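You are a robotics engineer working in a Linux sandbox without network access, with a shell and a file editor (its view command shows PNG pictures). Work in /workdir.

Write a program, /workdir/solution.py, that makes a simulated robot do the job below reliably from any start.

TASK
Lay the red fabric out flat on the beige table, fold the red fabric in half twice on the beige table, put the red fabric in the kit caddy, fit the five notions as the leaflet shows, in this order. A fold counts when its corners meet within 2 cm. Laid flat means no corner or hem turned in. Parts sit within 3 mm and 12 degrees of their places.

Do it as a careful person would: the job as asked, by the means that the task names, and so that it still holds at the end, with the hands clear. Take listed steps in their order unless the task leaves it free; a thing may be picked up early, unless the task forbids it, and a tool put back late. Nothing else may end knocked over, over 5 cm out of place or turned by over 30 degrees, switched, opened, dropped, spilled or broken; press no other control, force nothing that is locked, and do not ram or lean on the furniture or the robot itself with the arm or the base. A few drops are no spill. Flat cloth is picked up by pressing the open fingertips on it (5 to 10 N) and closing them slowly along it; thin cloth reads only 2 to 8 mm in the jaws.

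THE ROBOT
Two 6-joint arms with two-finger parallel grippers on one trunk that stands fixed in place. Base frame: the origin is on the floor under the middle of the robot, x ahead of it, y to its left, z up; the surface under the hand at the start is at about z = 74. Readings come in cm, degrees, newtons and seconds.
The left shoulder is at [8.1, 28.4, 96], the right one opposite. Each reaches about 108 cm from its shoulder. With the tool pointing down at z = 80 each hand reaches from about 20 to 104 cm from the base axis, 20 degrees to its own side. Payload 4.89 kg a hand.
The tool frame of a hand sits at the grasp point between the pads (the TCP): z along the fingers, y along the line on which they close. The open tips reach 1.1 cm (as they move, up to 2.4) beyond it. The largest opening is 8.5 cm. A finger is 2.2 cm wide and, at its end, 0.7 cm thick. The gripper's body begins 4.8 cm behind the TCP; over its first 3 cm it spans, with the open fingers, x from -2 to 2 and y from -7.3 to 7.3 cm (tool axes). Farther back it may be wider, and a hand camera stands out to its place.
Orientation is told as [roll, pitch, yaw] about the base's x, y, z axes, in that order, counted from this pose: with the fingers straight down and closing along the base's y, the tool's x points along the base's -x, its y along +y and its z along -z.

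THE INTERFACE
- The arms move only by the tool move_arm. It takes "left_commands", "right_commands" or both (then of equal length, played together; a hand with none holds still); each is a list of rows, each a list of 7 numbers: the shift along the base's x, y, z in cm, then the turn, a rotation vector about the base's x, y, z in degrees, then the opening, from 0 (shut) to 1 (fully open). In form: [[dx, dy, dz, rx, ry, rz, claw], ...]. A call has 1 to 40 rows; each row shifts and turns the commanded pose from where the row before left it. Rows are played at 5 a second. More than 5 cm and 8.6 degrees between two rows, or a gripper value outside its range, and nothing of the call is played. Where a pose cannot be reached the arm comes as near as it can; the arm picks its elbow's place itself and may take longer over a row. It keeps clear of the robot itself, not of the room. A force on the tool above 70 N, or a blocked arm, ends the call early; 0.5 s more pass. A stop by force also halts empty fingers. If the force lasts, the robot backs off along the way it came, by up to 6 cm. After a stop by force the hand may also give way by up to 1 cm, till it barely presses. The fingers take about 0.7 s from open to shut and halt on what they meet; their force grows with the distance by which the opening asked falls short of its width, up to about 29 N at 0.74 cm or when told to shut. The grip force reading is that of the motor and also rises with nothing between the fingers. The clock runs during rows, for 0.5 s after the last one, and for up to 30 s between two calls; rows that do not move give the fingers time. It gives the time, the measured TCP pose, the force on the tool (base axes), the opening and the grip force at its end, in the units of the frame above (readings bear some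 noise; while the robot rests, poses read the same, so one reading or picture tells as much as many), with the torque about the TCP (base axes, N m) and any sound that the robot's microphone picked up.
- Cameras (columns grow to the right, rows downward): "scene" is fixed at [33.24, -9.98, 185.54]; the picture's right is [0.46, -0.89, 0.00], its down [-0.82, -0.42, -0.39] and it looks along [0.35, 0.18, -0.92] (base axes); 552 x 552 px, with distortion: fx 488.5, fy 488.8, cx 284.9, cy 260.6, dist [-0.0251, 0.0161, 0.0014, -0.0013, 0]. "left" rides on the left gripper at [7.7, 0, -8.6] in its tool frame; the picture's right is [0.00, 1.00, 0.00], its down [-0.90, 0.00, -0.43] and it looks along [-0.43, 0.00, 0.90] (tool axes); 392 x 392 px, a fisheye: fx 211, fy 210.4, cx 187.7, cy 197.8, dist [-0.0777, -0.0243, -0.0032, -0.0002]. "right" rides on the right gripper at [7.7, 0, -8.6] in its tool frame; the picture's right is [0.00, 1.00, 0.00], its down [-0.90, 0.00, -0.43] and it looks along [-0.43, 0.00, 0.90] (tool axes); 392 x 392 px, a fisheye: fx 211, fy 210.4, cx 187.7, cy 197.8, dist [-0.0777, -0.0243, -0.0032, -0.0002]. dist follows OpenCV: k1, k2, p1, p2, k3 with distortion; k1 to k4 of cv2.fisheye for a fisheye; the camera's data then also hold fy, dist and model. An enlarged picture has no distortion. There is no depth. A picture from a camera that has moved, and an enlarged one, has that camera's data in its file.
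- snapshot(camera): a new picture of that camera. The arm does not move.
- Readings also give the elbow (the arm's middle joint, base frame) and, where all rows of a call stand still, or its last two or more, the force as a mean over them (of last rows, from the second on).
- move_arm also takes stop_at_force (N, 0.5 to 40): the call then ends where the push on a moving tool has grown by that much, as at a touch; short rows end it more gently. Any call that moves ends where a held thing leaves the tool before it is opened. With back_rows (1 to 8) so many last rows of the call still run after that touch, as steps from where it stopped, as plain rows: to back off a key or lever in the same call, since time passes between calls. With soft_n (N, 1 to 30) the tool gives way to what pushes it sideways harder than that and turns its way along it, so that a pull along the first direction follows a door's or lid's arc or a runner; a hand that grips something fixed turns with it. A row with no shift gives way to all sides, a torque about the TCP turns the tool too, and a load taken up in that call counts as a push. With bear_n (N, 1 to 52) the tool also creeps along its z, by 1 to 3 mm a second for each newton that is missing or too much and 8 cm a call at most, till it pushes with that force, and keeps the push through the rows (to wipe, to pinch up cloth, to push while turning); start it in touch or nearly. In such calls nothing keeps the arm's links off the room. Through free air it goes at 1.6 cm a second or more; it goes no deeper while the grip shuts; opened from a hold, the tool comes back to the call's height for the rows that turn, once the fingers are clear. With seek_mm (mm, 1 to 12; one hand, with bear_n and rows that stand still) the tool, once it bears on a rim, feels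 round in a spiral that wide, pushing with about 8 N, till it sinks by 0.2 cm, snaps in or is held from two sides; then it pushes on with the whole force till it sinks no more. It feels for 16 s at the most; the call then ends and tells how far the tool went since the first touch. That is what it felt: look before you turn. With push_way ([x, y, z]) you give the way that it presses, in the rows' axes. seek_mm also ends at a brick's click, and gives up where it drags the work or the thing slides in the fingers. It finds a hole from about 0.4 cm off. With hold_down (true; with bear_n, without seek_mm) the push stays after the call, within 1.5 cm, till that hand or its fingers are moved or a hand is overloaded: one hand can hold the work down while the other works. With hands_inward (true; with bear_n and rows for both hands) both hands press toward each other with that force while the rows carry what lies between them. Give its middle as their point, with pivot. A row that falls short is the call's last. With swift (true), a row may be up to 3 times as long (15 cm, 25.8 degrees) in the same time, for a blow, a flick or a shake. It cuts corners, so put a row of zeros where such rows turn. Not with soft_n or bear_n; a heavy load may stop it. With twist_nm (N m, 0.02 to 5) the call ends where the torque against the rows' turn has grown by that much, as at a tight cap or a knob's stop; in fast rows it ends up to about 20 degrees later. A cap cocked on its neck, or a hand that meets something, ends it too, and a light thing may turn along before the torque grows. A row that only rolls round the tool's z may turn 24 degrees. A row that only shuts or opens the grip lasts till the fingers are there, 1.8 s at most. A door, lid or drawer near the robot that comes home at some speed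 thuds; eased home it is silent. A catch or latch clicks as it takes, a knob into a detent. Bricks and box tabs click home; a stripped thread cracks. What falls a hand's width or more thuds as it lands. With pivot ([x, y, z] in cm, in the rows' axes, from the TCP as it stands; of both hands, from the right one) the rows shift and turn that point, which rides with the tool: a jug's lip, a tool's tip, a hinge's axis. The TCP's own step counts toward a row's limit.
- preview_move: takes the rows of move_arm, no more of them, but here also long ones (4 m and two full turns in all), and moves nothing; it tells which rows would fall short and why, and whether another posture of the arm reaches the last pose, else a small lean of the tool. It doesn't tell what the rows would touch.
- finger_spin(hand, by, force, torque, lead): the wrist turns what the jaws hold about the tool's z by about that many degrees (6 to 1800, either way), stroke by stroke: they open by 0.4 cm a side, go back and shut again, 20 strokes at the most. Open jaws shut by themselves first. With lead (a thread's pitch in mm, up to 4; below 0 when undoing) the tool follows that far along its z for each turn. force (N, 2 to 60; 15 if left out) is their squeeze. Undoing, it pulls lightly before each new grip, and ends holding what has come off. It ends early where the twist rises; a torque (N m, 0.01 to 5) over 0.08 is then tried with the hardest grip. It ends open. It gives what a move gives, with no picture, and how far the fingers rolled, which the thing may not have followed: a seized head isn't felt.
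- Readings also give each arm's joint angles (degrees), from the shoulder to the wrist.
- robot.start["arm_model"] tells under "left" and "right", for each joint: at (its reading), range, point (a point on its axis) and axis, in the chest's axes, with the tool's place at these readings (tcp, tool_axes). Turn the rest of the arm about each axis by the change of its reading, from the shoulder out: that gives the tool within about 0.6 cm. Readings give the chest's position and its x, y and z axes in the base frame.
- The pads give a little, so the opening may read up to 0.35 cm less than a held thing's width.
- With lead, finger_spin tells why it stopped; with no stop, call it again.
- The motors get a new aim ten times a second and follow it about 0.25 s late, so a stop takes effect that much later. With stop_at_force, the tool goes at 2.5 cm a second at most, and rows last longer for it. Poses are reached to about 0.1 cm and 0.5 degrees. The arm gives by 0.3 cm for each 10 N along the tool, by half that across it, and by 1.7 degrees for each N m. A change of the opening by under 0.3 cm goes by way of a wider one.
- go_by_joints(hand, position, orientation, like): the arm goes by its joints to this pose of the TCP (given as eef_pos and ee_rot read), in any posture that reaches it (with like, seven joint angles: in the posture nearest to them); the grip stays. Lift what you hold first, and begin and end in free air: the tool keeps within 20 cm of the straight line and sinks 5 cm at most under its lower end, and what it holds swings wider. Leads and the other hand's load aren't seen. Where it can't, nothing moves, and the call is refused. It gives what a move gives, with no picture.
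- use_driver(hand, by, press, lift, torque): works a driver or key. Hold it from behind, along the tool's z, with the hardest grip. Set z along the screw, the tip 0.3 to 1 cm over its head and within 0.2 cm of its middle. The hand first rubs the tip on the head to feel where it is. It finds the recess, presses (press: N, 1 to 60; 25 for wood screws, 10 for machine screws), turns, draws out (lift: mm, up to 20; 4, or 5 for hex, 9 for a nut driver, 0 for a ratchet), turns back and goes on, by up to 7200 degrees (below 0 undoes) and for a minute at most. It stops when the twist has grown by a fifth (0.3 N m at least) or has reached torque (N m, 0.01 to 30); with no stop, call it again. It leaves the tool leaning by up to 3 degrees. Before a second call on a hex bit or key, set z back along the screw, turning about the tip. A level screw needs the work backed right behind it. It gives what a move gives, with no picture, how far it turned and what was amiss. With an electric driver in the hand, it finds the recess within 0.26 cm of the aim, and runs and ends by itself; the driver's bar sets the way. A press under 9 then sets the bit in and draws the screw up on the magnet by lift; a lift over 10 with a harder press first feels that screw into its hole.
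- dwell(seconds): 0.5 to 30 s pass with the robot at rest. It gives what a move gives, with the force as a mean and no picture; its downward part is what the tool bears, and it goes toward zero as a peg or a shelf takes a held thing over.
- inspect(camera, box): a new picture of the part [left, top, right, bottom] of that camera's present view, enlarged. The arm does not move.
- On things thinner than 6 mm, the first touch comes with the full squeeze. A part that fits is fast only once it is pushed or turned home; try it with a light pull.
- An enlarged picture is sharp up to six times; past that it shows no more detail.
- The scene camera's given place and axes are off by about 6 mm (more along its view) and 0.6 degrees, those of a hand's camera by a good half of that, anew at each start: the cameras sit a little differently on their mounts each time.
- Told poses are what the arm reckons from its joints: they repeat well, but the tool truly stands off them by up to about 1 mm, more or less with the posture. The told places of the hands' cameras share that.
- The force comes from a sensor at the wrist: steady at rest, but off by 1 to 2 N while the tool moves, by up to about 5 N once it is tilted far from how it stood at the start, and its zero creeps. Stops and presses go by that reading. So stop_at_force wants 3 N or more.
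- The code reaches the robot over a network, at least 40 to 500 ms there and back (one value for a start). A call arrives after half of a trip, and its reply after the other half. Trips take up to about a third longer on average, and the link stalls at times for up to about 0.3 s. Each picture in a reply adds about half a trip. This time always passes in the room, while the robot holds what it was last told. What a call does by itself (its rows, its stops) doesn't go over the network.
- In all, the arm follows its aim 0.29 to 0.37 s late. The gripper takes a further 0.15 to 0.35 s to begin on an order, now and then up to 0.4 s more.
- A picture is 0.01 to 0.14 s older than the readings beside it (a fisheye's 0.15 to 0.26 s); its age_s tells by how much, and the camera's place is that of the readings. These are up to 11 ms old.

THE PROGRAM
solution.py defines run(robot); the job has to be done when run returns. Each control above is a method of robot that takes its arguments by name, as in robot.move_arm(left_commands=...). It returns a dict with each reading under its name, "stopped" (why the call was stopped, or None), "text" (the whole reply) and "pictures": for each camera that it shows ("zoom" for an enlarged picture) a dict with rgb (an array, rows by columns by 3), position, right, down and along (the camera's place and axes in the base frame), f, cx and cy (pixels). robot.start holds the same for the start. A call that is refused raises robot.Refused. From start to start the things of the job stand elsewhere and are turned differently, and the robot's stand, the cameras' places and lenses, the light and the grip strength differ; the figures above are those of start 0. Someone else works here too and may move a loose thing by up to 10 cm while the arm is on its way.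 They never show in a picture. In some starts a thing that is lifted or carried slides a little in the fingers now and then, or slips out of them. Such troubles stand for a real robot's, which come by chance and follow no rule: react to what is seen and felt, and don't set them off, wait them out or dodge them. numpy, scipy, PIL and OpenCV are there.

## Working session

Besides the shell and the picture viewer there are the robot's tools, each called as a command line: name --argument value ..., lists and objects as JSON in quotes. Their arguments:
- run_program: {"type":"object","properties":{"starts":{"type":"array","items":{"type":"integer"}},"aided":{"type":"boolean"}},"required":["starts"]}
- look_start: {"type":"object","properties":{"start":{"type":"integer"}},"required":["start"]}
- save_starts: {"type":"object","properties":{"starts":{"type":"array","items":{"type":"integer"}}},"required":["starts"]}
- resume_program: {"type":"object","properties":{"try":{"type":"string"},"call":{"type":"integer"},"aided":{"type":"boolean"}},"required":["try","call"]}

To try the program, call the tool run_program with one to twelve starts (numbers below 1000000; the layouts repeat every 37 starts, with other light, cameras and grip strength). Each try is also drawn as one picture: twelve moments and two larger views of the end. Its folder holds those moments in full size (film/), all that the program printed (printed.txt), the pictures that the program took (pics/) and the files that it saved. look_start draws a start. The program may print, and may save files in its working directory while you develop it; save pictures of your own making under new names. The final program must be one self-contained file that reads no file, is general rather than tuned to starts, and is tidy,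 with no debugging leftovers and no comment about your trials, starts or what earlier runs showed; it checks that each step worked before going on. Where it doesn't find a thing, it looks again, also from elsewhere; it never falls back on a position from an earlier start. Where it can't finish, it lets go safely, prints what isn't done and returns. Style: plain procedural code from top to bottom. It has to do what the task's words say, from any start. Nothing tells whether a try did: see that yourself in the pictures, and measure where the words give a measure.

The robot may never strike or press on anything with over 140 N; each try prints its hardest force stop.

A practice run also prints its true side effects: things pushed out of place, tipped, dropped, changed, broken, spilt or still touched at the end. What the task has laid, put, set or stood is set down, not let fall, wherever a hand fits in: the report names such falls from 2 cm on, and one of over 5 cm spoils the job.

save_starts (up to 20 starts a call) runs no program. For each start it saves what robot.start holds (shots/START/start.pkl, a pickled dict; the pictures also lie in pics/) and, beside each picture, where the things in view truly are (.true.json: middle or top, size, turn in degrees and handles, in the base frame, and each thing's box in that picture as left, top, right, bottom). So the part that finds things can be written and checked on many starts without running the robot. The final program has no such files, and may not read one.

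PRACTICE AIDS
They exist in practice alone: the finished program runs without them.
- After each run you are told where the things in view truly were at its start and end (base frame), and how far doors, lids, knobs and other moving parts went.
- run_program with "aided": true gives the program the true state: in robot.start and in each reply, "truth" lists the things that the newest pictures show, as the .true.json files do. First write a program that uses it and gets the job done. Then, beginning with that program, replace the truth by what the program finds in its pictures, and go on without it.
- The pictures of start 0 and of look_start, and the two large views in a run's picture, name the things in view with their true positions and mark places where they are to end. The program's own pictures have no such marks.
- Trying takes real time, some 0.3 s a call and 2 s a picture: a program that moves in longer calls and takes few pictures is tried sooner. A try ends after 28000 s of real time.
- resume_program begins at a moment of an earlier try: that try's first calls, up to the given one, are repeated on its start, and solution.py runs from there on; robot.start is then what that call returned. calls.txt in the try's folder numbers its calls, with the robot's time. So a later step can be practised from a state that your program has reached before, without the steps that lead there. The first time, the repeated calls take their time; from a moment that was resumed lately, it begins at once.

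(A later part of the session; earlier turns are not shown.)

```bash
cd /workdir && cat src/d_spread.py
```

```text
# ---------------------------------------------------------------- seeing the fabric

LONG, SHORT = 46.0, 30.0
BLUR = 0.12  # how far the outline seen lies outside the true one
PRESS = 0.15  # how much deeper than a touch the fingertips go to press with about 6 N
LANE = 28.0  # from the table's right edge to the middle of the free part of its top
DANGLE_X = 66.0  # fabric that hangs this far from the trunk leaves a hand room to come at it from the side


def on_table(x, y, height=0):
    """A point told from the table's front right corner."""
    return above(KNOWN["table"] + (x, y), height)


def other(hand):
    return HANDS[hand == "left"]


def rise(hand, height):
    """The waypoint that lifts a hand to at least that height."""
    return eased(hand, above(position(hand), max(position(hand)[2] - TABLE, height)), orientation(hand))


def stand_by(hand):
    """The way that takes a hand up and out of the other one's view."""
    return [rise(hand, 16), (on_table(12, LANE + 7 + 43 * SIDE[hand], 30), rpy(), WIDE)]


def fabric_patch(picture, points):
    """Which of a 2-d array of points show the fabric."""
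    red, green, blue = cv2.split(cv2.GaussianBlur(sample(picture, picture["rgb"], points), (0, 0), 1))
    pink = ((red + blue) / 2 - green > 0.035 * red + 2) & (red > blue)
    return largest_patch(ndimage.binary_opening(pink, iterations=2))


def fabric_outline(picture, low, high, height):
    """The fabric's outline within a rectangle, counterclockwise with a point each 0.25 cm; or None."""
    points = grid(low, high, height, 0.1)
    patch = fabric_patch(picture, points).astype(np.uint8)
    patch = cv2.morphologyEx(patch, cv2.MORPH_CLOSE, cv2.getStructuringElement(cv2.MORPH_ELLIPSE, (35, 35)))
    contours, _ = cv2.findContours(patch, cv2.RETR_EXTERNAL, cv2.CHAIN_APPROX_NONE)
    if not contours or cv2.contourArea(contours[0]) < 60 / 0.1 ** 2:
        return None
    line = ndimage.gaussian_filter1d(points[0, 0, :2] + 0.1 * contours[0][:, 0, ::-1], 1.5, 0, mode="wrap")
    run = np.concatenate([[0], np.cumsum(np.linalg.norm(np.diff(line, axis=0), axis=1))])
    return np.column_stack([np.interp(np.arange(0, run[-1], 0.25), run, values) for values in line.T])


def look_at_fabric():
    """The fabric's outline, seen from over the table; from elsewhere too if it is missing or washed out."""
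    seen = []
    for hand, y in (("right", LANE - 2), ("left", LANE + 8), ("right", LANE - 15)):
        move({other(hand): stand_by(other(hand)), hand: [rise(hand, 16)]})
        hover(hand, on_table(22, y, 30), rpy())
        picture = snapshot(hand)
        line = fabric_outline(picture, on_table(-8, -8), on_table(48, 66), 0.3)
        if line is not None:
            rim = sample(picture, picture["rgb"][..., 0], np.array([[above(point, 0.3) for point in line]]))
            seen.append((np.mean(rim > 253), line))
            if seen[-1][0] < 0.1 or len(seen) > 1:
                break
    if not seen:
        raise RuntimeError("the fabric wasn't found")
    return min(seen, key=lambda view: view[0])[1]


def area_of(line):
    return cv2.contourArea(line.astype(np.float32))


def depth_in(line, point):
    """How far inside an outline a point lies; below zero, outside."""
    return cv2.pointPolygonTest(line.astype(np.float32), point.tolist(), True)


def box_of(line, along):
    """The rectangle that fits an outline: middle, and direction, length and width of the axis nearest along."""
    chords = (np.roll(line, -24, 0) - line) @ [1, 1j]
    turn = wrap(np.degrees(np.angle(np.sum(chords ** 4))) / 4, 90, along)
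    axes = np.array([heading(turn), heading(turn + 90)])
    low = np.array([np.median(values[values < values.min() + 2]) for values in axes @ line.T])
    high = np.array([np.median(values[values > values.max() - 2]) for values in axes @ line.T])
    return (low + high) / 2 @ axes, turn, *(high - low - 2 * BLUR)


def tips_of(line):
    """Where an outline comes to a point: place, direction into the fabric and angle between the two edges."""
    def edges(near, far):
        ahead, behind = (np.roll(line, way * far, 0) - np.roll(line, way * near, 0) for way in (-1, 1))
        first, last = (np.degrees(np.arctan2(edge[:, 1], edge[:, 0])) for edge in (ahead, behind))
        return first, (last - first) % 360

    _, bend = edges(0, 10)
    first, angle = edges(2, 16)
    sharpest = (bend == ndimage.minimum_filter1d(bend, 17, mode="wrap")) & (bend < 150)
    return [dict(place=line[index], inward=first[index] + angle[index] / 2, angle=angle[index])
            for index in np.flatnonzero(sharpest)]


def outermost_tip(line, hand):
    """The tip that stands out most on that hand's side, the sharper the better."""
    return max(tips_of(line), key=lambda tip: SIDE[hand] * tip["place"][1] - max(tip["angle"] - 95, 0) / 6)


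def square_tips(line, within):
    return [tip for tip in tips_of(line) if abs(tip["angle"] - 90) < within]


def long_hem(line, way):
    """The two corners, by hand, of the long hem that lies free farthest along x (way 1) or against it (-1)."""
    def along_edge(tip, far):
        return abs(abs(wrap(angle_of(far["place"] - tip["place"]) - tip["inward"])) - 45) < 25

    tips = sorted(square_tips(line, 32), key=lambda tip: -tip["place"][1])
    hems = [dict(left=left, right=right) for index, left in enumerate(tips) for right in tips[index + 1:]
            if -4.5 < length(left["place"] - right["place"]) - LONG < 1.2
            and along_edge(left, right) and along_edge(right, left)
            and min(left["place"][0], right["place"][0]) > KNOWN["table"][0] - 0.5]
    return max(hems, key=lambda hem: way * (hem["left"]["place"] + hem["right"]["place"])[0], default=None)


def free_far_hem(line):
    """The far long hem, if it lies free and the fabric lies spread behind it."""
    hem = long_hem(line, 1)
    behind = hem and all(end["place"][0] > line[:, 0].mean() for end in hem.values())
    return behind and area_of(line) > 0.55 * LONG * SHORT and hem


def straight_hem(line, way):
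    """Like long_hem, for fabric that lies open: told from its sides, since a corner may be bent up."""
    middle, turn, deep, wide = box_of(line, 0)
    return {hand: dict(place=placed([*middle, turn], [way * deep / 2, side * wide / 2, 0])[:2],
                       inward=turn + angle_of((-way, -side))) for hand, side in SIDE.items()}


def heap_points(line):
    """Points that lie well inside the fabric's outline."""
    points = grid(line.min(0), line.max(0), 0, 1).reshape(-1, 3)[:, :2]
    return [point for point in points if depth_in(line, point) > 3.5]


# ---------------------------------------------------------------- laying the fabric flat

def within_reach(hand, place, turned):
    return length(place + 24 * turned.apply(UP) - (6, 42 * SIDE[hand], 94)) < 89


def eased(hand, place, turned):
    """A waypoint whose tool leans outward just enough for the arm to reach it."""
    for tilt in range(0, 61, 3):
        leaning = lean(outward(hand, place), tilt, 0) * turned
        if within_reach(hand, place, leaning):
            break
    return place, leaning


def feel_ground(hand, place):
    """Lower a hand till it touches at about that place; a fold that stands up may seem a touch at first."""
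    for _ in range(3):
        touched = move({hand: [place - 0.8 * UP]}, step=0.25, stop_at_force=4)
        if position(hand)[2] < place[2] + 0.6:
            break
    return touched


def touch_down(hand, spots, yaw, gap, ground=0):
    """Bring both fingertips down on the fabric at the first spot, leaning so as to reach the others too."""
    if length((position(other(hand)) - above(spots[0], 0))[:2]) < 36 and position(other(hand))[2] > TABLE + 8:
        if not holds_fabric(other(hand)):
            move({other(hand): stand_by(other(hand))})
    for yaw, tilt in [(way, tilt) for way in (yaw, outward(hand, spots[0])) for tilt in range(0, 41, 4)]:
        turned = lean(wrap(yaw, 180, outward(hand, spots[0])), tilt, yaw)
        back = tip_reach(gap) * turned.apply(UP) + (ground + 1.1 * np.sin(np.radians(tilt))) * UP
        if all(within_reach(hand, above(spot, 5) + back, turned) for spot in spots):
            move({hand: [rise(hand, 14), (*eased(hand, above(spots[0], 12) + back, turned), gap),
                         (above(spots[0], 5) + back, turned), above(spots[0], 1.4) + back]}, rest=1)
            return feel_ground(hand, above(spots[0], 0) + back)
    return False


def holds_fabric(hand):
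    return 0.095 < opening(hand) < 2


def pinch(hand, tip, inset=1.85, ground=0):
    """Pinch a tip of the fabric up from the table. Tells whether the jaws hold it."""
    gaps = np.linspace(4, 0, 9)
    yaw = wrap(tip["inward"], 180, -90 * SIDE[hand])
    if not touch_down(hand, [tip["place"] + inset * heading(tip["inward"])], yaw, gaps[0], ground):
        return False
    pressed, turned = position(hand) - (PRESS + tip_reach(gaps[0])) * UP, orientation(hand)
    move({hand: [(pressed + tip_reach(gap) * UP, rpy(yaw=2 * (gaps[0] - gap)) * turned, gap) for gap in gaps]}, rest=4)
    move({hand: [position(hand) + 0.3 * UP, (), (), position(hand) + 3 * UP]}, step=1.5)
    if not holds_fabric(hand):
        move({hand: [(None, None, gaps[0])]}, rest=3)
    return holds_fabric(hand)


def shake(hands, swing):
    """Shake the hanging fabric back and forth, so that its folds fall out."""
    rows = [[share * swing, 0, 0, 0, 0, 0, 0] for share in (0.5, -1, 0, 1, 0, -1, 0, 1, 0, -0.5, 0, 0, 0, 0)]
    KNOWN["readings"] = KNOWN["robot"].move_arm(swift=True, **{hand + "_commands": rows for hand in hands})


def release_fabric(hands):
    """Lower what the hands hold of the fabric to the table, open them and lift them off."""
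    hands = list(filter(holds_fabric, hands))
    if hands:
        places = {hand: np.clip(position(hand), on_table(10, 5, 4), on_table(32, 52, 4)) for hand in hands}
        move({hand: [rise(hand, 5), eased(hand, places[hand], orientation(hand)), (None, None, 4.0)]
              for hand in hands}, step=3, rest=4)
        move({hand: [rise(hand, 14)] for hand in hands}, step=2)


def dangling(hand, y, height):
    """A waypoint for the one hand that carries the fabric; y counts from the lane's middle to the hand's side."""
    side = SIDE[hand]
    place = above((DANGLE_X, KNOWN["table"][1] + LANE + side * y), height)
    return eased(hand, place, lean(-25 * side, 0.6 * height, -90 * side))


def from_side(place, toward, distance):
    """The waypoint at which the open hand, nearly level and with its camera below, points at a place."""
    turned = lean(toward, 68, toward)
    return place + distance * turned.apply(UP), turned, WIDE


def lowest_tip(picture, axis, toward):
    """The lowest 3 cm of the fabric that hangs around an upright axis: their middle as seen, and their area."""
    heights, aside = np.meshgrid(np.arange(2, 48, 0.1), np.arange(-20, 20, 0.1), indexing="ij")
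    points = above(axis, 0) + heights[..., None] * UP + aside[..., None] * [*heading(toward + 90), 0]
    patch = fabric_patch(picture, points)
    if patch.sum() < 30 / 0.1 ** 2:
        raise RuntimeError("the hanging fabric wasn't seen")
    tip = largest_patch(patch & (heights < heights[patch].min() + 3))
    return points[tip].mean(0), tip.sum() * 0.1 ** 2


def catch_lowest_corner(hand):
    """Let the fabric hang from the other hand and take its lowest corner, from the side that shows it edge-on."""
    holder = other(hand)
    move({hand: stand_by(hand)})
    move({holder: [rise(holder, 15), dangling(holder, 5, 35), dangling(holder, 5, 66)]})
    shake([holder], 9)
    axis, views = position(holder), []
    for toward in SIDE[hand] * np.array([-43, -115]):
        move({hand: [from_side(above(axis, 20), toward, 22)]}, rest=3)
        picture = snapshot(hand)
        views.append((picture, *lowest_tip(picture, axis, toward), toward))
    tip = crossing(view[:2] for view in views)
    toward = min(views, key=lambda view: view[2])[3]
    move({hand: [from_side(tip, toward, 16), from_side(tip, toward, 6)]})
    shut = [(None, None, gap) for gap in np.linspace(WIDE, 0, 9)]
    move({hand: [from_side(tip, toward, 0.3), *shut]}, step=1.2, rest=4)
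    return holds_fabric(hand)


def look_past_holder(hand):
    """The fabric's outline as this hand sees it while the other one holds on; or None."""
    move({hand: [rise(hand, 14)]})
    hover(hand, on_table(20, LANE + 13 * SIDE[hand], 26), rpy())
    return fabric_outline(snapshot(hand), on_table(-2, -2), on_table(46, 60), 0.3)


def hem_end(line, hand):
    """Of the two corners that trail behind a diagonal, at best the one that a long hem joins to the other hand."""
    held = position(other(hand))[:2]
    tips = [tip for tip in square_tips(line, 20) if tip["place"][0] < held[0] - 10 and length(tip["place"] - held) > 24]
    return min(tips, key=lambda tip: (length(tip["place"] - held) < 31, tip["place"][0]), default=None)


def pinch_hem_end(hand):
    for inset in (1.85, 2.25, 2.65):
        line = look_past_holder(hand)
        tip = line is not None and hem_end(line, hand)
        if not tip or not holds_fabric(other(hand)):
            return False
        if pinch(hand, tip, inset):
            return True
    return False


def held_apart(span, yaw, *way):
    """Waypoints of the two hands as they carry the fabric between them through pairs of x and height."""
    return {hand: [eased(hand, on_table(x, LANE + side * span / 2, height), rpy(yaw=-yaw * side)) for x, height in way]
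            for hand, side in SIDE.items()}


def hang_between_hands(span, yaw):
    """Lift the fabric by two tips and draw it nearly taut. Gives the distance between the hands, or 0."""
    slack = min(length(position("left") - position("right")) - 2, span - 7)
    move({hand: [rise(hand, 24)] for hand in HANDS})
    move(held_apart(slack, yaw, (14, 36)), rest=2)
    if move(held_apart(span, yaw, (14, 36)), step=0.4, stop_at_force=3.5):
        span = length(position("left") - position("right")) - 1
        move(held_apart(span, yaw, (14, 36)))
    return span if all(map(holds_fabric, HANDS)) else 0


def let_hem_fall(hand):
    away = position(hand) + (-1, 3 * SIDE[hand], 2)
    move({hand: [(None, None, 3.0)]}, rest=4)
    move({hand: [away]}, step=0.8)
    move({hand: [rise(hand, 14)]}, step=2.5)


def lay_over_edge(hand):
    """Draw the fabric by a long hem toward the robot and let that hem hang free over the table's edge.

    The hand named lets go only once the other one has seen the fabric lie open.
    """
    span = hang_between_hands(LONG - 3, 45)
    if span > LONG - 9:
        shake(HANDS, 8)
        move(held_apart(span, 45, (36, 35), (34, 31), (24, 27), (12, 20), (3, 9), (-0.5, 4), (-1.5, 2.7)), step=2)
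        let_hem_fall(other(hand))
        line = look_past_holder(other(hand))
        if line is not None and free_far_hem(line):
            let_hem_fall(hand)


def take_diagonal(hand):
    """Let go with this hand and take the corner that hangs farthest from the other. Gives their distance, or 0."""
    move({hand: [(None, None, WIDE)]}, rest=2)
    return catch_lowest_corner(hand) and hang_between_hands(np.hypot(LONG, SHORT) - 6, 90)


def take_hem_end(hand, span):
    """Change over from a diagonal to a long hem with this hand. Tells whether both hands hold on.

    Laid down by the diagonal between the hands, the fabric shows its other two corners.
    """
    shake(HANDS, 8)
    move(held_apart(span, 90, (-3, 32), (-3, 18), (9, 7), (29, 5)), step=3)
    release_fabric([hand])
    return pinch_hem_end(hand)


def open_out(line, hand):
    """Take the fabric up and try to lay it down open, its near hem over the table's edge."""
    hem = area_of(line) > 0.7 * LONG * SHORT and long_hem(line, -1)
    if pinch(hand, hem[hand] if hem else outermost_tip(line, hand)) and hem and pinch(other(hand), hem[other(hand)]):
        lay_over_edge(hand)
    for handover in range(5):
        hand = other(hand) if holds_fabric(hand) else hand
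        if not holds_fabric(other(hand)):
            return
        span = take_diagonal(hand)
        if span and handover == 0 and not hem:
            span = take_diagonal(other(hand))  # a tip pinched from a heap is often a fold, not a corner
        if span and take_hem_end(hand, span):
            lay_over_edge(hand)


def slide(strokes, gap, turn):
    """Press on the fabric and slide it, turning it by an angle. strokes gives each hand's place, goal and yaw."""
    if not all(touch_down(hand, (place, goal), yaw, gap) for hand, (place, goal, yaw) in strokes.items()):
        raise RuntimeError("the fabric lies out of reach")
    ways = {}
    for hand, (place, goal, _) in strokes.items():
        pressed = position(hand) - PRESS * UP
        ways[hand] = [pressed, (pressed + [*(goal[:2] - place[:2]), 0], rpy(yaw=turn) * orientation(hand))]
    move(ways, step=0.8, turn=5, rest=1)
    if gap == 0:  # fabric may cling to shut jaws
        move({hand: [(position(hand) + 0.4 * UP, None, 3.0)] for hand in strokes}, rest=3)
    move({hand: [position(hand) + 4 * UP] for hand in strokes}, step=2)


def slide_hem(hem, x, way):
    """Draw the near (way -1) or far (1) hem by both its ends till it lies square at x from the table's edge."""
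    askew = angle_of(hem["left"]["place"] - hem["right"]["place"]) - 90
    strokes = {}
    for hand in HANDS:
        inset = np.array([-3.6 * way, -2.0 * SIDE[hand], 0])
        strokes[hand] = (placed([*hem[hand]["place"], askew], inset),
                         on_table(x, LANE + SIDE[hand] * LONG / 2) + inset, -45 * SIDE[hand])
    slide(strokes, 0, -askew)


def touch_corner(hand, corner, ground=0):
    """Set the shut fingers on the fabric near a corner. Gives the stroke from there to the corner, or None."""
    spots = [above(corner["place"] + inset * heading(corner["inward"]), 0) for inset in (4.2, 1.2)]
    return spots[1] - spots[0] if touch_down(hand, spots, wrap(corner["inward"] + 90, 180), 0, ground) else None


def iron(hand, corner, ground=0):
    """Stroke a corner outward and press it down. The hand stays on it."""
    stroke = touch_corner(hand, corner, ground)
    if stroke is not None:
        first, last = position(hand), position(hand) + stroke
        move({hand: [first + 0.35 * UP, (), last + 0.35 * UP, (), last - PRESS * UP]}, step=0.5, rest=3)


def iron_hems(line, ways):
    """Iron the corners of the far (way 1) or near (-1) hem, the other hand holding a far corner down meanwhile."""
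    touch_corner("left", straight_hem(line, 1)["left"])
    for hand, order in (("right", ways[::-1]), ("left", ways)):
        for way in order:
            iron(hand, straight_hem(line, way)[hand])


def lies_open(line):
    _, turn, deep, wide = box_of(line, 0)
    return abs(turn) < 20 and abs(deep - SHORT) < 1.5 and abs(wide - LONG) < 1.5 and area_of(line) > 0.98 * deep * wide


def lies_flat(line, slack=0.7):
    """Whether the fabric lies open on the table and reaches to within slack of its rectangle's four corners."""
    corners = [corner["place"] for way in (1, -1) for corner in straight_hem(line, way).values()]
    reached = all(depth_in(line, corner) > -slack for corner in corners)
    return reached and lies_open(line) and np.all(line > KNOWN["table"])


def smooth_fabric():
    """If the fabric's far hem lies free, draw all of it onto the table by that hem. Gives the outline."""
    line = look_at_fabric()
    for _ in range(2):
        if not free_far_hem(line):
            break
        slide_hem(free_far_hem(line), SHORT + 2, 1)
        line = look_at_fabric()
        if lies_open(line):
            iron_hems(line, (1, -1))
            line = look_at_fabric()
        if lies_flat(line):
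            break
    return line


def put_fabric_down():
    """Leave whatever the hands hold of the fabric lying on the free part of the table."""
    hands = list(filter(holds_fabric, HANDS))
    if len(hands) == 1:
        hand, way = hands[0], ((3, 35), (0, 58), (-8, 56), (-6, 45), (8, 22), (21, 5))
        move({other(hand): stand_by(other(hand))})
        move({hand: [rise(hand, 15), *(dangling(hand, y, height) for y, height in way)]}, step=3)
    release_fabric(hands)


def spread_fabric():
    """Lay the fabric out flat. Gives its outline."""
    for attempt, hand in enumerate(("right", "right", "left") * 4):
        try:
            put_fabric_down()
            line = smooth_fabric()
            if lies_flat(line):
                return line
            if attempt > 3 and lies_flat(line, slack=1.2):
                print("Not quite flat: the tip of a corner stays bent in. Going on with it as it is.")
                return line
            open_out(line, hand)
        except RuntimeError as trouble:
            print(f"Spreading the fabric anew, as {trouble}.")
    put_fabric_down()
    raise RuntimeError("the fabric wouldn't lie flat")
```

```bash
cd /workdir && cat dev/tx.py; echo ------; cat dev/off.py; echo ------; cat dev/shim.py; echo -----; cat dev/e_full.py; echo -----; cat dev/e.py; echo ----; cat dev/st.py; echo ----; cat dev/rg.py
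```

```text
from off import *
SZ=float(sys.argv[1]) if len(sys.argv)>1 else 6
def print_at(picture, corner, near, far, height):
    long, short = sorted((heading(corner["inward"] + turn) for turn in (-45, 45)), key=lambda way: abs(way[0]))
    steps = np.arange(near, far, 0.1)
    points = above(corner["place"], height) + steps[:, None, None] * [*long, 0] + steps[:, None] * [*short, 0]
    red, green, _ = cv2.split(sample(picture, picture["rgb"], points))
    return cv2.GaussianBlur(green / (red + 5), (0, 0), 1.5), points
def track(picture,corner,ref,height):
    im,pts=print_at(picture,corner,-4,SZ+4.5,height); m=cv2.matchTemplate(im[5:,5:],ref,cv2.TM_CCOEFF_NORMED)
    return pts[np.unravel_index(m.argmax(),m.shape)][:2],m.max()
def TC(p): return np.array(tr(p,'red fabric')['own_corners'])
E=[]
for run in sorted(glob.glob('/workdir/runs/0[45]5_*')):
    P=[p for p in sorted(lds(run,'fab'),key=lambda p:p['call']) if p['line'] is not None]; L=open(run+'/log.txt').read()
    import re
    flats=[int(x) for x in re.findall(r'> spread_fabric #(\d+)',L)]
    if not flats: continue
    KNOWN['table']=np.array(P[-1]['known']['table'])
    F=[p for p in P if p['call']==flats[-1]][0]; ref={}; idx={}; off={}
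    for way in (1,-1):
        for h,c in straight_hem(F['line'],way).items():
            ref[way,h]=print_at(F,c,0.5,SZ+0.5,0.2)[0]; idx[way,h]=np.linalg.norm(TC(F)[:,:2]-c['place'],axis=1).argmin()
    P=[p for p in P if p['call']>flats[-1]]; s=run[-11:]
    strip=[p for p in P if 600<area_of(p['line'])<800 and p['line'][:,1].min()>KNOWN['table'][1]+2]; pk=[p for p in P if area_of(p['line'])<420 and p['line'][:,0].min()>KNOWN['table'][0]+5]
    tb=[p for p in pk if p['line'][:,1].mean()<KNOWN['table'][1]+55]; ty=[p for p in pk if p['line'][:,1].mean()>KNOWN['table'][1]+55]
    jobs=[(strip[-1],1,h,(-1,h),0.4) for h in HANDS if strip]+[(p,1,'left',(1,'right'),0.9) for p in tb[-1:]]+[(p,-1,'right',(1,'right'),1.9) for p in ty[-1:]]
    for p,way,h,k,z in jobs:
        c=straight_hem(p['line'],way)[h]; q,sc=track(p,c,ref[k],z); e=(q-TC(p)[idx[k],:2])*np.sign(heading(c['inward'])); s+=' | %4.1f %4.1f s%.2f'%(*e,sc); E.append(e)
    print(s)
E=np.array(E); print(np.median(E,0),E.std(0))
------
import sys,glob,pickle,os
sys.path.insert(0,'/workdir/dev')
from mont import mont
for f in sorted(glob.glob('/workdir/src/*.py')): exec(compile(open(f).read(),f,'exec'))
np.set_printoptions(precision=2,suppress=True,linewidth=200)
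def ld(f):
    p=pickle.load(open(f,'rb')); p['colour']=(p['rgb']/p['cast']).astype(np.float32); p['file']=f; return p
def lds(run,tag): return [ld(f) for f in sorted(glob.glob(f'{run}/k*_{tag}.pkl'))]
def bgr(p): return np.clip((p['colour'] if isinstance(p,dict) else p)[...,::-1],0,255).astype(np.uint8).copy()
def tr(p,n):
    for k,t in p['truth'].items():
        if n in k and (k.endswith(' top')==n.endswith(' top')): return t
RUNS=sorted(glob.glob('/workdir/runs/02[34]_*'))
import json
def state_of(run):
    return eval([l for l in open(f'/workdir/runs/{run}/log.txt') if l.startswith('STATE')][0][6:])
def setup(run):
    KNOWN.update(lying={},fitted=[],heap=[])
    for k,v in state_of(run).items(): KNOWN[k]={a:np.array(b) for a,b in v.items()} if isinstance(v,dict) else np.array(v)
def pic(run,name,hand='left'):
    f=f'/workdir/runs/{run}/pics/{name}'; j=json.load(open(f+'.json')); p={k:np.array(v) if isinstance(v,list) else v for k,v in j.items()}
    p['rgb']=cv2.imread(f+'.png')[...,::-1].copy(); return develop(hand,p)
------

# ---- development shim
import time, pickle, builtins
DBG={'truth':{}, 't0':time.time(),'n':0,'pics':[]}
def log(*a):
    with open('log.txt','a') as f: builtins.print(*[np.round(x,2).tolist() if isinstance(x,(np.ndarray,float)) else x for x in a],file=f)
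class Spy:
    def __init__(s,r): s.r=r; s.start=r.start; s.Refused=r.Refused; s.note(r.start)
    def note(s,r):
        for t in r.get('truth') or []: DBG['truth'][t['name']+('' if 'centre' in t else ' top')]=t
    def __getattr__(s,n):
        def call(**k):
            r=getattr(s.r,n)(**k); s.note(r); DBG['n']+=1
            if n=='move_arm':
                ex=[l[:150] for l in r['text'].split('\n') if not l.startswith(('left_','right_','chest','time_s','left joints','right joints'))]
                log('  #%d t=%.0f'%(DBG['n'],r['time_s']),*['%s%d %s %s F%s o%.2f'%(h[0],len(k[h+'_commands']),r[h+'_eef_pos'],r[h+'_ee_rot'],r[h+'_contact_force'],r[h+'_opening']) for h in HANDS if h+'_commands' in k],*ex)
            if n=='preview_move' and 'fall short' in r['text']: log('  preview',r['text'][:170].replace('\n',' | '))
            for p in (r.get('pictures') or {}).values():
                p['truth']=dict(DBG['truth']); p['call']=DBG['n']; p['hand']=k.get('camera')
            return r
        return call
def true(n):
    for k,t in DBG['truth'].items():
        if n in k and (k.endswith(' top')==n.endswith(' top')): return t
def keep(tag,pic,**more):
    q={k:v for k,v in pic.items() if k!='colour'}; q.update(more,tag=tag,cast=KNOWN['cast'].get(pic.get('hand')),known={k:KNOWN.get(k) for k in('table','caddy')})
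    pickle.dump(q,open('k%03d_%s.pkl'%(pic.get('call',0),tag),'wb')); return pic
def cloth_truth(tag='',hand=None):
    if hand:
        if not DBG['truth']: return
        KNOWN['robot'].snapshot(camera=hand); C=np.array(true('red fabric')['own_corners']); d=np.linalg.norm(C-position(hand)+[0,0,2.4],axis=1); log(tag,'corner',d.argmin(),d.min()); return
    t=true('red fabric')
    if t:
        C=np.array(t['own_corners']); log('TRUE',tag,t['own_corners'],' '.join('%d%d:%.1f'%(i,j,np.linalg.norm(C[i]-C[j])) for i,j in((3,0),(2,1),(3,2),(0,1),(3,1),(0,2))),t['lies_open'],t['top_z'])
        return C

_run=run
def run(robot):
    import traceback
    try:
        spy=Spy(robot)
        if len(spy.start.get('pictures') or {})<3: spy.start=dict(spy.start,pictures={h:spy.snapshot(camera=h)['pictures'][h] for h in HANDS})
        begin(spy); experiment(KNOWN['robot'])
    except Exception: log(traceback.format_exc()); builtins.print('EXC')
    log('real',time.time()-DBG['t0'],'sim',KNOWN['readings']['time_s'])
_fo=fabric_outline
def fabric_outline(picture,*a,**k):
    line=_fo(picture,*a,**k); keep('fab',picture,line=line); cloth_truth('look#%d area %.0f'%(DBG['n'],area_of(line) if line is not None else 0)); return line
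_lt=lowest_tip
def lowest_tip(p,a,t):
    keep('low',p,axis=a,toward=t); r=_lt(p,a,t); DBG.setdefault('lt',[]).append((p,*r)); cloth_truth('hang#%d'%DBG['n']); return r
def _cl(r,h):
    v=DBG['lt'][-2:]; C=np.array(true('red fabric')['own_corners']); x=crossing(q[:2] for q in v); k=np.linalg.norm(C-x,axis=1).argmin()
    return ['c%d'%k,x-C[k],[v[0][2],v[1][2]],opening(h)]
def brief(x):
    if isinstance(x,np.ndarray): return np.round(x,2).tolist() if x.size<7 else '..'
    if isinstance(x,(float,np.floating)): return round(float(x),2)
    if isinstance(x,(tuple,list)): return [brief(v) for v in x] if len(x)<5 else '..'
    if isinstance(x,dict): return {k:brief(v) for k,v in x.items()} if len(x)<4 else '..'
    if isinstance(x,Rotation): return np.round(x.as_euler('xyz',degrees=True)).tolist()
    if isinstance(x,np.bool_): return bool(x)
    return x
def traced(name,after=None):
    f=globals()[name]
    def g(*a,**k):
        r=f(*a,**k); more=''
        try: more=brief(after(r,*a)) if after else ''
        except Exception as e: more='-'
        log('>',name,'#%d t%.0f'%(DBG['n'],KNOWN['readings']['time_s']),*[brief(x) for x in a],'->',brief(r),more); return r
    globals()[name]=g
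def _size(r,line,*a):
    t=box_of(line,90)[1]; return [np.ptp(line@np.transpose([heading(t),heading(t+90)]),axis=0),box_of(line,90)[1:],area_of(line)]
def _tn(r,name,*a): t=true(name); return [r[0]-t['centre'],t['tilt']]
for n in 'pinch hang_between_hands take_hem_end sits_in_seat scoop set_aside stand_up fit_notion lies_in_tray'.split(): traced(n)
traced('has_size',_size); traced('spread_fabric',lambda r:box_of(r,0)); traced('sight_notion',lambda r,n:[*_tn(r,n),KNOWN['lying'][n]])
traced('catch_lowest_corner',_cl); traced('plan_grip'); traced('insert',lambda r,n,h:[position('left')[2]-TABLE-h,opening('left')])
traced('find_caddy',lambda r,*a:KNOWN['caddy']-[*true('kit caddy')['centre'][:2],0])
def state():
    log('STATE',repr({k:({a:np.round(b,3).tolist() for a,b in KNOWN[k].items()} if isinstance(KNOWN[k],dict) else np.round(KNOWN[k],3).tolist()) for k in('table','caddy','mat','mount','places','cast')}))
traced('get_ready',lambda r:state())
def restore(start):
    for k,v in STATES[start].items(): KNOWN[k]={a:np.array(b) for a,b in v.items()} if isinstance(v,dict) else np.array(v)
    for h in HANDS:
        if opening(h)<1.2: KNOWN['gap'][h]=0
def guarded(f,*a):
    import traceback
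    try: return f(*a)
    except Exception:
        log(traceback.format_exc()); builtins.print('EXC'); withdraw()
_mv=move
def watch():
    global move
    def move(ways,*a,**k):
        r=_mv(ways,*a,**k); h=list(ways)[-1]; keep('w',snapshot(h)); cloth_truth('w#%d'%DBG['n']); return r
def unwatch():
    global move
    move=_mv
-----
CAP=1500
class Cap(Exception): pass
_oo=take_diagonal
def take_diagonal(h):
    if KNOWN['readings']['time_s']>CAP-400: raise Cap()
    return _oo(h)
_sf=spread_fabric
def spread_fabric():
    if KNOWN['readings']['time_s']>CAP-500: raise Cap()
    return _sf()
_sn=sight_notion
def sight_notion(n):
    r=_sn(n)
    if r and length(r[0][:2]-seat_of(n))<3: log('> seat',n.split()[0],np.array([length(r[0][:2]-seat_of(n)),r[0][2]-TABLE]),'-> ')
    return r
def experiment(robot):
    get_ready()
    guarded(put_fabric_away)
    for n in NOTIONS:
        if KNOWN['readings']['time_s']<CAP: guarded(fit_notion,n)
    withdraw()
-----
def experiment(robot):
    restore('061_start119'); line=look_at_fabric()
    globals()["slide"]=lambda *a:None; globals()["find_caddy"]=lambda *a:None
    sc=scoop
    def s2(w): watch(); return sc(w)
    globals()['scoop']=s2
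    stow_packet(line)
----
import glob,re,sys,numpy as np
np.set_printoptions(precision=1,suppress=True,linewidth=220)
# per run: offsets of NL, NR, FR corners from FL (in the strip frame x,y) at each stage of the last folding
def f(v): return '%4.1f,%4.1f'%tuple(v[:2])
for p in sys.argv[1:]:
  for fn in sorted(glob.glob('/workdir/runs/%s*/log.txt'%p)):
    L=open(fn).read().split('\n'); idx=[i for i,l in enumerate(L) if l.startswith('> spread_fabric')] or [0]
    for a,b in zip(idx,idx[1:]+[len(L)]):
        looks=[]; n=0
        for l in L[a:b]:
            if l.startswith('> scoop') and '-> True' in l: n+=1
            if l.startswith('> pinch'): break
            if l.startswith('TRUE look'): looks.append((n,np.array(eval(re.search(r'\[\[.*\]\]',l).group(0)))))
        if not n or not looks: continue
        C=looks[0][1]; o=np.argsort(-C[:,0]); FL,FR=sorted(o[:2],key=lambda i:-C[i,1]); NL,NR=sorted(o[2:],key=lambda i:-C[i,1])
        def mx(C): return max(np.linalg.norm(C[i]-C[j]) for i in range(4) for j in range(4))
        def rel(C,t): R=np.array([[np.cos(t),-np.sin(t)],[np.sin(t),np.cos(t)]]); return ' '.join(f((C[k]-C[FL])[:2]@R) for k in (NL,NR,FR))+' =%.1f'%mx(C)
        s=fn.split('/')[3].replace('_start',':').ljust(8)
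        one=[C for k,C in looks if k==1]; two=[C for k,C in looks if k==2]; three=[C for k,C in looks if k==3]
        if one: s+='F1 L%s R%s > L%s R%s'%(f(one[0][NL]-one[0][FL]),f(one[0][NR]-one[0][FR]),f(one[-1][NL]-one[-1][FL]),f(one[-1][NR]-one[-1][FR]))
        tb=[C for C in two if abs(C[FL,0]-one[-1][FL,0])<5]; tn=[C for C in two if abs(C[FL,0]-one[-1][FL,0])>=5]
        if tb: s+=' |F2 %.1f> %s'%(mx(tb[0]),rel(tb[-1],0))
        if tn: s+=' |turn %.1f'%mx(tn[-1])
        if three: s+=' |tray %.1f> %s'%(mx(three[0]),rel(three[-1],np.pi))
        print(s)
----
import glob,re,sys,numpy as np
D=[]
for p in sys.argv[1:]:
  for fn in sorted(glob.glob('/workdir/runs/%s*/log.txt'%p)):
    L=open(fn).read().split('\n')
    def C(l): return np.array(eval(re.search(r'\[\[.*\]\]',l).group(0)))
    for i,l in enumerate(L):
        if l.startswith('> scoop') and "'left'" in l and "'right'" in l and '-> True' in l:
            A=C([m for m in L[:i] if m.startswith('TRUE look')][-1]); post=[C(m) for m in L[i:] if m.startswith('TRUE look')]
            j=[k for k,m in enumerate(L[i:]) if m.startswith('> has_size')]; E=C([m for m in L[:i+j[0] if j else None] if m.startswith('TRUE look')][-1]); B=post[0]
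            arc=[m for m in L[i:] if m.startswith('  #')][0]; g=re.findall(r' [lr]\d+ (\[.*?\]) (\[.*?\]) F\[.*?\] o([\d.]+)',arc)
            o=np.argsort(-A[:,0]); FL,FR=sorted(o[:2],key=lambda i:-A[i,1]); NL,NR=sorted(o[2:],key=lambda i:-A[i,1]); s=fn.split('/')[3].replace('_start',':').ljust(8)
            for (F,N),q in zip(((FL,NL),(FR,NR)),g):
                d=A[F]-B[F]; e=B[N]-B[F]; e2=E[N]-E[F]; s+=' | d %4.1f,%4.1f e %4.1f,%4.1f > %4.1f z%4.1f o%s %-16s'%(*d[:2],*e[:2],e2[0],A[N,2]-74,q[2],np.round(eval(q[1])).astype(int).tolist()); D.append((d[0],e[0],e2[0]))
            print(s)
D=np.array(D)
for k in (1,2): c=np.polyfit(D[:,0],D[:,k],1); print(c,D[:,k].std(),(D[:,k]-np.polyval(c,D[:,0])).std())
```

```bash
cd /workdir && python dev/st.py 045 055 | cut -c1-200; python dev/rg.py 045 055 | cut -c1-170
```

```text
045:39  F1 L 0.2,-0.5 R-0.7, 0.6 > L 0.2,-0.6 R-0.7, 0.6 |F2 1.0>  0.1,-0.6 -0.1, 0.0  0.5,-0.3 =0.7 |turn 1.1 |tray 1.1>  0.1,-0.3 -0.2,-0.2  0.7,-0.4 =1.0
045:40  F1 L-0.1, 0.0 R-0.6, 0.7 > L-0.5,-0.6 R-0.6, 0.4 |F2 1.2> -0.5,-0.6 -1.0, 0.5 -0.3, 0.2 =1.2 |turn 1.8 |tray 1.4> -0.4,-0.6 -1.1, 0.6 -0.0, 0.2 =1.5
045:43  F1 L-0.3, 0.0 R-0.2, 0.8 > L-0.3,-0.1 R-0.1, 0.8 |F2 0.8> -0.4, 0.0 -0.5, 0.0 -0.1, 0.1 =0.6 |turn 1.0 |tray 0.8> -0.2,-0.0 -0.2,-0.2  0.3,-0.2 =0.6
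045:44  F1 L 0.1, 0.0 R-0.4, 0.8 > L 0.1,-0.1 R-0.4, 0.2 |F2 1.8>  0.1,-0.1 -0.4,-0.6  0.0,-0.7 =1.0 |turn 1.3 |tray 1.6>  0.2, 0.0  0.1,-0.7  0.7,-1.2 =1.4
045:45  F1 L-1.2, 0.3 R-0.3, 1.0 > L-1.3, 0.3 R-0.3, 0.9 |F2 1.4> -1.3, 0.4 -0.6, 0.1 -0.2, 0.2 =1.4 |turn 1.5 |tray 1.4> -1.4, 0.4 -0.7,-0.2 -0.1,-0.1 =1.5
045:47  F1 L-0.5,-1.4 R 0.3,-0.2 > L-0.2,-1.0 R-0.1, 0.2 |F2 1.3> -0.2,-0.6 -0.8, 0.2 -0.2,-0.7 =1.1 |turn 1.5 |tray 0.8>  0.1,-0.6 -0.3,-0.2  0.2,-0.8 =0.8
045:51  F1 L-0.6,-0.3 R-0.5, 0.7 > L-0.6,-0.4 R-0.4, 0.7 |F2 1.8> -0.7,-0.3 -0.6, 0.2 -0.3,-0.1 =1.4 |turn 1.5 |tray 1.6> -0.8,-0.3 -1.2,-0.2 -0.2,-0.7 =1.4
045:52  F1 L-1.1,-0.8 R-0.4,-0.1 > L-0.8,-0.5 R-0.5, 0.1 |F2 4.2> -0.8,-0.2 -0.3, 0.4 -1.4,-3.0 =3.6 |turn 3.6 |tray 3.7> -0.3,-0.4  0.1,-0.2 -0.8,-3.2 =3.3
045:54  F1 L-0.4,-1.0 R-1.0, 1.0 > L-0.4,-1.0 R-1.1, 0.5 |F2 2.1> -0.5,-0.8 -1.0,-0.2  0.7,-0.8 =2.1 |turn 2.1 |tray 2.1> -0.4,-0.6 -0.6,-0.6  1.1,-1.3 =2.2
045:55  F1 L-0.8,-0.5 R-0.7, 0.7 > L-0.8,-0.3 R-0.7, 0.2 |F2 2.2> -0.8,-0.3 -1.3, 0.1 -0.6,-0.6 =2.1 |turn 2.7 |tray 2.1> -0.7,-0.2 -1.0,-0.2 -0.1,-0.7 =2.0
045:56  F1 L-0.6, 0.3 R-2.1, 3.8 > L-0.7, 0.3 R-2.2, 3.5 |F2 4.0> -0.6, 0.4 -3.0,-2.7 -1.0, 0.4 =4.0 |turn 4.0 |tray 4.5> -0.7, 0.3 -2.9,-3.4 -0.7,-0.5 =4.5
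055:74  F1 L-0.5,-0.5 R 0.0, 0.3 > L-0.4,-0.5 R 0.1, 0.2 |F2 0.7> -0.6,-0.3 -0.4, 0.0 -0.3,-0.4 =0.7 |turn 0.7 |tray 1.1> -0.6,-0.3 -0.1,-0.6  0.2,-1.0 =1.1
055:76  F1 L 0.3,-0.5 R-0.1, 0.0 > L 0.3,-0.4 R-0.2, 0.0 |F2 1.1>  0.2,-0.3 -0.1, 0.4  0.3,-0.3 =1.1 |turn 1.3 |tray 1.3>  0.2,-0.2 -0.0, 0.3  0.5,-0.4 =1.3
055:77  F1 L-1.1, 0.0 R 0.5, 0.8 > L-1.0, 0.0 R 0.4, 0.6 |F2 1.1> -1.1, 0.1 -0.5,-0.1 -0.6,-0.2 =1.1 |turn 1.3 |tray 1.1> -0.8,-0.0 -0.1,-0.2 -0.2,-0.4 =0.9
055:78  F1 L 0.3,-0.3 R 0.2, 0.4 > L 0.4,-0.3 R 0.2, 0.4 |F2 1.0>  0.2,-0.2 -0.3, 0.2  0.1,-0.6 =0.9 |turn 0.9 |tray 0.9>  0.2,-0.1 -0.2,-0.1  0.3,-0.8 =0.9
055:79  F1 L-0.4,-0.5 R-0.8, 0.4 > L-0.4,-0.4 R-0.9, 0.2 |F2 1.0> -0.4,-0.3 -0.9,-0.2 -0.1,-0.5 =1.0 |turn 1.3 |tray 1.2> -0.3,-0.3 -0.7,-0.3  0.3,-0.7 =1.1
055:82  F1 L 0.3,-0.5 R 0.4, 0.1 > L 0.3,-0.4 R 0.3, 0.1 |F2 1.2>  0.3,-0.3  0.0, 0.8  0.0, 0.0 =1.2 |turn 1.2 |tray 1.1>  0.1,-0.3 -0.0, 0.8  0.2,-0.1 =1.2
055:83  F1 L-0.3, 0.2 R 2.2, 1.4 > L-0.4, 0.3 R 2.9, 1.4
055:83  F1 L-0.5,-0.6 R 0.1, 0.2 > L-0.5,-0.6 R 0.1, 0.1 |F2 1.7> -0.6,-0.5  0.1, 0.4 -0.2,-0.9 =1.3 |turn 1.4 |tray 1.5> -0.4,-0.3  0.5, 0.1  0.7,-1.4 =1.6
055:85  F1 L 0.3,-0.1 R-0.2, 0.3 > L 0.3, 0.0 R-0.1, 0.3 |F2 1.5>  0.1, 0.4  0.3,-0.6  0.5,-1.2 =1.7 |turn 1.6 |tray 1.6>  0.2, 0.4  0.5,-0.7  0.7,-1.1 =1.6
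055:86  F1 L 0.1, 0.0 R 0.1, 0.8 > L 0.0, 0.0 R 0.1, 0.8 |F2 1.0> -0.1, 0.2 -0.4,-0.4 -0.3,-0.5 =0.9 |turn 1.2 |tray 1.0> -0.0, 0.3 -0.2,-0.4 -0.1,-0.6 =1.0
055:87  F1 L-0.7,-0.1 R 0.2, 0.9 > L-0.6, 0.0 R 0.2, 0.8 |F2 0.8> -0.7, 0.1  0.0, 0.0 -0.1, 0.1 =0.8 |turn 0.9 |tray 1.3> -0.6,-0.1  0.3,-0.7  0.4,-0.7 =1.2
055:89  F1 L-0.8,-0.5 R-0.5, 1.7 > L-1.0,-0.3 R-0.9, 1.2 |F2 2.1> -0.9,-0.3 -1.7,-1.2 -0.5,-0.8 =2.1 |turn 2.1 |tray 2.3> -0.5,-0.4 -0.3,-0.9  0.1,-1.2 =1.6
055:90  F1 L-0.2,-0.1 R-1.1, 0.5 > L-0.2,-0.1 R-1.1, 0.4 |F2 1.1> -0.2,-0.1 -0.9, 0.3  0.0, 0.1 =1.0 |turn 1.2 |tray 1.2> -0.1,-0.2 -0.8,-0.2  0.1,-0.4 =1.0
045:39   | d  0.0, 0.0 e  0.2,-0.5 >  0.2 z-1.1 o0.16 [-20, 0, -90]    | d -0.1,-0.1 e -0.7, 0.6 > -0.7 z-0.9 o0.16 [20, 14, 95]    
045:40   | d -4.9, 0.3 e -0.1, 0.0 > -0.6 z-0.2 o0.17 [-20, 0, -90]    | d  1.2,-0.2 e -0.6, 0.7 > -0.5 z-0.2 o0.17 [14, 44, 100]   
045:43   | d  0.1, 0.3 e -0.3, 0.0 > -0.2 z-0.6 o0.15 [-20, 0, -90]    | d -0.2, 0.3 e -0.2, 0.8 > -0.1 z-0.7 o0.15 [0, 45, 90]     
045:44   | d -0.2, 0.0 e  0.1, 0.0 >  0.1 z-0.9 o0.16 [-20, 0, -90]    | d -0.4,-0.1 e -0.4, 0.8 > -0.3 z 1.8 o0.16 [20, 0, 90]     
045:45   | d -0.1, 0.0 e -1.2, 0.3 > -1.2 z 0.4 o0.14 [-20, 0, -90]    | d  0.2, 0.3 e -0.3, 1.0 > -0.4 z 0.0 o0.14 [14, 44, 100]   
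045:47   | d  0.0, 0.0 e -0.5,-1.4 > -0.2 z-0.1 o0.15 [-20, 0, -90]    | d  0.1,-0.1 e  0.3,-0.2 > -0.2 z 0.1 o0.15 [23, 28, 101]   
045:51   | d -0.3, 0.2 e -0.6,-0.3 > -0.6 z-0.9 o0.17 [-20, -14, -85]  | d -0.4,-0.1 e -0.5, 0.7 > -0.4 z-0.2 o0.17 [20, 14, 95]    
045:52   | d -0.1, 0.0 e -1.1,-0.8 > -0.8 z 0.1 o0.21 [-20, 0, -90]    | d -0.7, 0.2 e -0.4,-0.1 > -0.6 z-0.7 o0.17 [22, 28, 101]   
045:54   | d -0.5, 0.1 e -0.4,-1.0 > -0.4 z 0.6 o0.16 [-21, -14, -85]  | d -0.5,-0.1 e -1.0, 1.0 > -1.1 z 1.6 o0.16 [21, 14, 95]    
045:55   | d -0.3,-0.1 e -0.8,-0.5 > -0.7 z-0.9 o0.16 [-20, 0, -90]    | d -0.1, 0.0 e -0.7, 0.7 > -0.8 z-0.8 o0.16 [23, 28, 101]   
045:56   | d -0.1, 0.4 e -0.6, 0.3 > -0.7 z-0.6 o0.16 [-17, 0, -90]    | d  1.0, 0.4 e -2.1, 3.8 > -2.1 z-0.5 o0.00 [12, 44, 98]    
055:74   | d -0.9, 0.2 e -0.5,-0.5 > -0.5 z-0.3 o0.16 [-21, 14, -95]   | d  0.0, 0.1 e  0.0, 0.3 >  0.1 z-0.8 o0.16 [11, 30, 96]    
055:76   | d  0.0, 0.0 e  0.3,-0.5 >  0.3 z-0.3 o0.16 [-20, 0, -90]    | d -0.1,-0.1 e -0.1, 0.0 > -0.2 z 0.2 o0.16 [20, 0, 90]     
055:77   | d -0.5, 0.2 e -1.1, 0.0 > -1.0 z-0.1 o0.17 [-20, 0, -90]    | d  0.3, 0.1 e  0.5, 0.8 >  0.5 z-1.1 o0.17 [14, 44, 100]   
055:78   | d  0.1,-0.1 e  0.3,-0.3 >  0.3 z-0.3 o0.16 [-20, 0, -90]    | d -0.2, 0.0 e  0.2, 0.4 >  0.2 z-1.1 o0.16 [27, 42, 109]   
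055:79   | d -0.1, 0.0 e -0.4,-0.5 > -0.4 z-0.5 o0.17 [-20, 0, -90]    | d -0.3,-0.1 e -0.8, 0.4 > -0.8 z-1.1 o0.20 [20, 0, 90]     
055:82   | d  0.1,-0.1 e  0.3,-0.5 >  0.3 z-0.4 o0.15 [-20, 0, -90]    | d  0.2, 0.1 e  0.4, 0.1 >  0.4 z-0.3 o0.15 [14, 44, 99]    
055:83   | d -0.5, 0.6 e -0.3, 0.2 > -0.4 z-0.5 o0.16 [-20, 0, -90]    | d  1.3, 0.8 e  2.2, 1.4 >  2.9 z-0.7 o0.20 [0, 45, 90]     
055:83   | d -0.1, 0.1 e -0.5,-0.6 > -0.6 z-0.6 o0.16 [-20, 0, -90]    | d -0.5, 0.1 e  0.1, 0.2 >  0.1 z-1.1 o0.16 [0, 45, 90]     
055:85   | d -0.3, 0.1 e  0.3,-0.1 >  0.3 z-0.1 o0.16 [-20, 0, -90]    | d -0.1, 0.1 e -0.2, 0.3 > -0.1 z-0.9 o0.16 [21, 14, 95]    
055:86   | d -0.1, 0.0 e  0.1, 0.0 >  0.0 z 0.2 o0.16 [-20, 0, -90]    | d -0.3, 0.0 e  0.1, 0.8 >  0.1 z-0.7 o0.21 [23, 28, 101]   
055:87   | d -0.3, 0.2 e -0.7,-0.1 > -0.7 z-0.3 o0.15 [-20, 0, -90]    | d  0.5, 0.3 e  0.2, 0.9 >  0.2 z 0.5 o0.15 [0, 45, 90]     
055:89   | d -0.4, 0.1 e -0.8,-0.5 > -0.9 z-0.4 o0.16 [-20, 0, -90]    | d  0.1, 0.2 e -0.5, 1.7 > -0.9 z-0.3 o0.16 [23, 28, 101]   
055:90   | d  0.0, 0.0 e -0.2,-0.1 > -0.2 z 1.2 o0.15 [-23, -28, -79]  | d -0.5,-0.2 e -1.1, 0.5 > -1.1 z-0.1 o0.15 [20, 0, 90]     
[ 0.08953689 -0.27714837] 0.6286249047192878 0.6244931972542228
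[ 0.20032393 -0.26285661] 0.689806736219164 0.6707580974461639
```

```bash
cd /workdir && python dev/tx.py 5; cat dev/b.sh dev/w.sh; cat dev/states.py | cut -c1-80; cat dev/ed.py; cat dev/wv.py
```

```text
045_start39 |  0.7 -0.4 s0.97 |  0.5 -0.4 s0.98 | -0.0  0.4 s0.98 |  0.1  0.2 s0.98
045_start40 |  0.5 -0.8 s0.97 |  0.2 -0.1 s0.98 |  0.1  0.0 s0.98 |  0.3  0.2 s0.98
045_start43 |  0.8  0.0 s0.98 |  0.6 -0.3 s0.99 |  0.2  0.4 s0.98 | -0.1  0.4 s0.95
045_start44 |  0.6 -0.1 s0.98 |  0.4 -0.5 s0.92 |  0.1  0.0 s0.92 | -0.0 -0.2 s0.93
045_start45 |  0.2  0.4 s0.97 |  0.3 -0.2 s0.96 |  0.3 -0.1 s0.99 |  0.2 -0.0 s0.97
045_start47 |  0.5 -0.3 s0.98 |  0.7 -0.2 s0.98 | -0.1  0.0 s0.96 | -0.1 -0.1 s0.96
045_start51 |  0.6 -0.3 s0.98 |  0.3 -0.3 s0.98 | -0.1  0.2 s0.98 | -0.1  0.2 s0.96
045_start52 |  0.0 -0.5 s0.97 |  0.3 -0.5 s0.98 | -1.9 -2.0 s0.87 | -1.9 -1.7 s0.95
045_start54 |  0.3 -0.1 s0.95 |  0.4 -0.4 s0.94 |  0.1  0.5 s0.97 |  0.2  0.3 s0.97
045_start55 |  0.9 -0.0 s0.98 |  0.5 -0.0 s0.97 | -0.0 -0.1 s0.98 | -0.0  0.1 s0.97
045_start56 |  0.2  0.3 s0.97 | -2.6 -2.7 s0.75 | -0.1  0.3 s0.98 | -0.0  0.3 s0.98
055_start74 |  0.5 -0.4 s0.99 |  0.5  0.2 s0.98 | -0.1  0.1 s0.99 |  0.0  0.1 s0.98
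055_start76 |  0.6 -0.2 s0.98 |  0.2  0.2 s0.99 | -0.1  0.2 s0.99 | -0.1  0.1 s0.99
055_start77 |  0.3 -0.0 s0.99 |  0.6 -0.0 s0.96 |  0.2 -0.0 s0.99 |  0.2  0.0 s0.99
055_start78 |  0.4 -0.0 s0.98 |  0.4 -0.5 s0.98 | -0.3  0.0 s0.99 | -0.1 -0.1 s0.97
055_start79 |  1.0  0.1 s0.98 |  0.9 -0.1 s0.98 |  0.3  0.4 s0.99 | -0.1  0.1 s0.98
055_start82 |  0.7 -0.3 s0.98 |  0.3  0.1 s0.98 | -0.1  0.1 s0.99 |  0.0  0.0 s0.98
055_start83 |  0.3 -0.3 s0.94 |  0.7 -0.2 s0.99 | -0.5  0.1 s0.91 | -0.3  0.0 s0.96
055_start85 |  0.3  0.2 s0.98 |  0.7 -0.5 s0.98 | -0.3  0.3 s0.98 | -0.1  0.3 s0.98
055_start86 |  0.9 -0.1 s0.98 |  0.6 -0.4 s0.97 | -0.0  0.3 s0.99 | -0.0  0.1 s0.98
055_start87 |  0.4 -0.1 s0.99 |  0.4 -0.4 s0.98 | -0.0  0.2 s0.99 | -0.3  0.2 s0.98
055_start89 |  0.6 -0.3 s0.99 | -1.2 -1.0 s0.99 | -0.1 -0.3 s0.99 | -0.2 -0.1 s0.97
055_start90 |  0.8 -0.2 s0.96 |  0.6 -0.3 s0.96 |  0.2  0.5 s0.99 |  0.2  0.1 s0.98
[ 0.2  -0.02] [0.55 0.47]
cd /workdir; python3 - <<'E'
import glob
S={}
for f in sorted(glob.glob('runs/*/log.txt')):
    for l in open(f):
        if l.startswith('STATE'): S[f.split('/')[1]]=eval(l[6:])
open('dev/states.py','w').write('STATES='+repr(S)+'\n')
E
cat src/*.py dev/shim.py dev/states.py dev/e.py > solution.py; python3 -m py_compile solution.py
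grep -v -E "preview|STATE" /workdir/runs/$1/log.txt | sed -E 's/ (30|21|32|01|31|02):[0-9.]+//g; s/ F\[[^]]*\]//g; s/stopped in.*/STOP/' | grep -E "${2:-.}" | cut -c1-170
STATES={'026_start12': {'table': [48.562, -44.792], 'caddy': [65.805, 30.012, -0
def sub(f,*prs):
    f='/workdir/'+f; s=open(f).read()
    for a,b in prs:
        assert a in s,(f,a); s=s.replace(a,b)
    open(f,'w').write(s)
def fn(f,name,new):
    import re
    f='/workdir/'+f; s=open(f).read()
    a=s.index('def %s('%name); m=re.search(r'\n\n\n',s[a:]); b=a+m.start() if m else len(s.rstrip('\n'))
    s=s[:a]+new.strip('\n')+s[b:] if new.strip() else s[:a-3]+s[b:]
    open(f,'w').write(s)
from off import *
# usage: wv.py cols size run tag first last
ims=[];lab=[]
for a in sys.argv[3:]:
    r,tag,lo,hi=a.split(':')
    for p in lds('/workdir/runs/'+r,tag)[int(lo):int(hi) or None]: s=int(sys.argv[2]); ims.append(cv2.resize(bgr(p),(s,s))); lab.append('%s #%d'%(r[:3],p['call']))
mont(ims,int(sys.argv[1]),'/workdir/v/a.png',lab)
```

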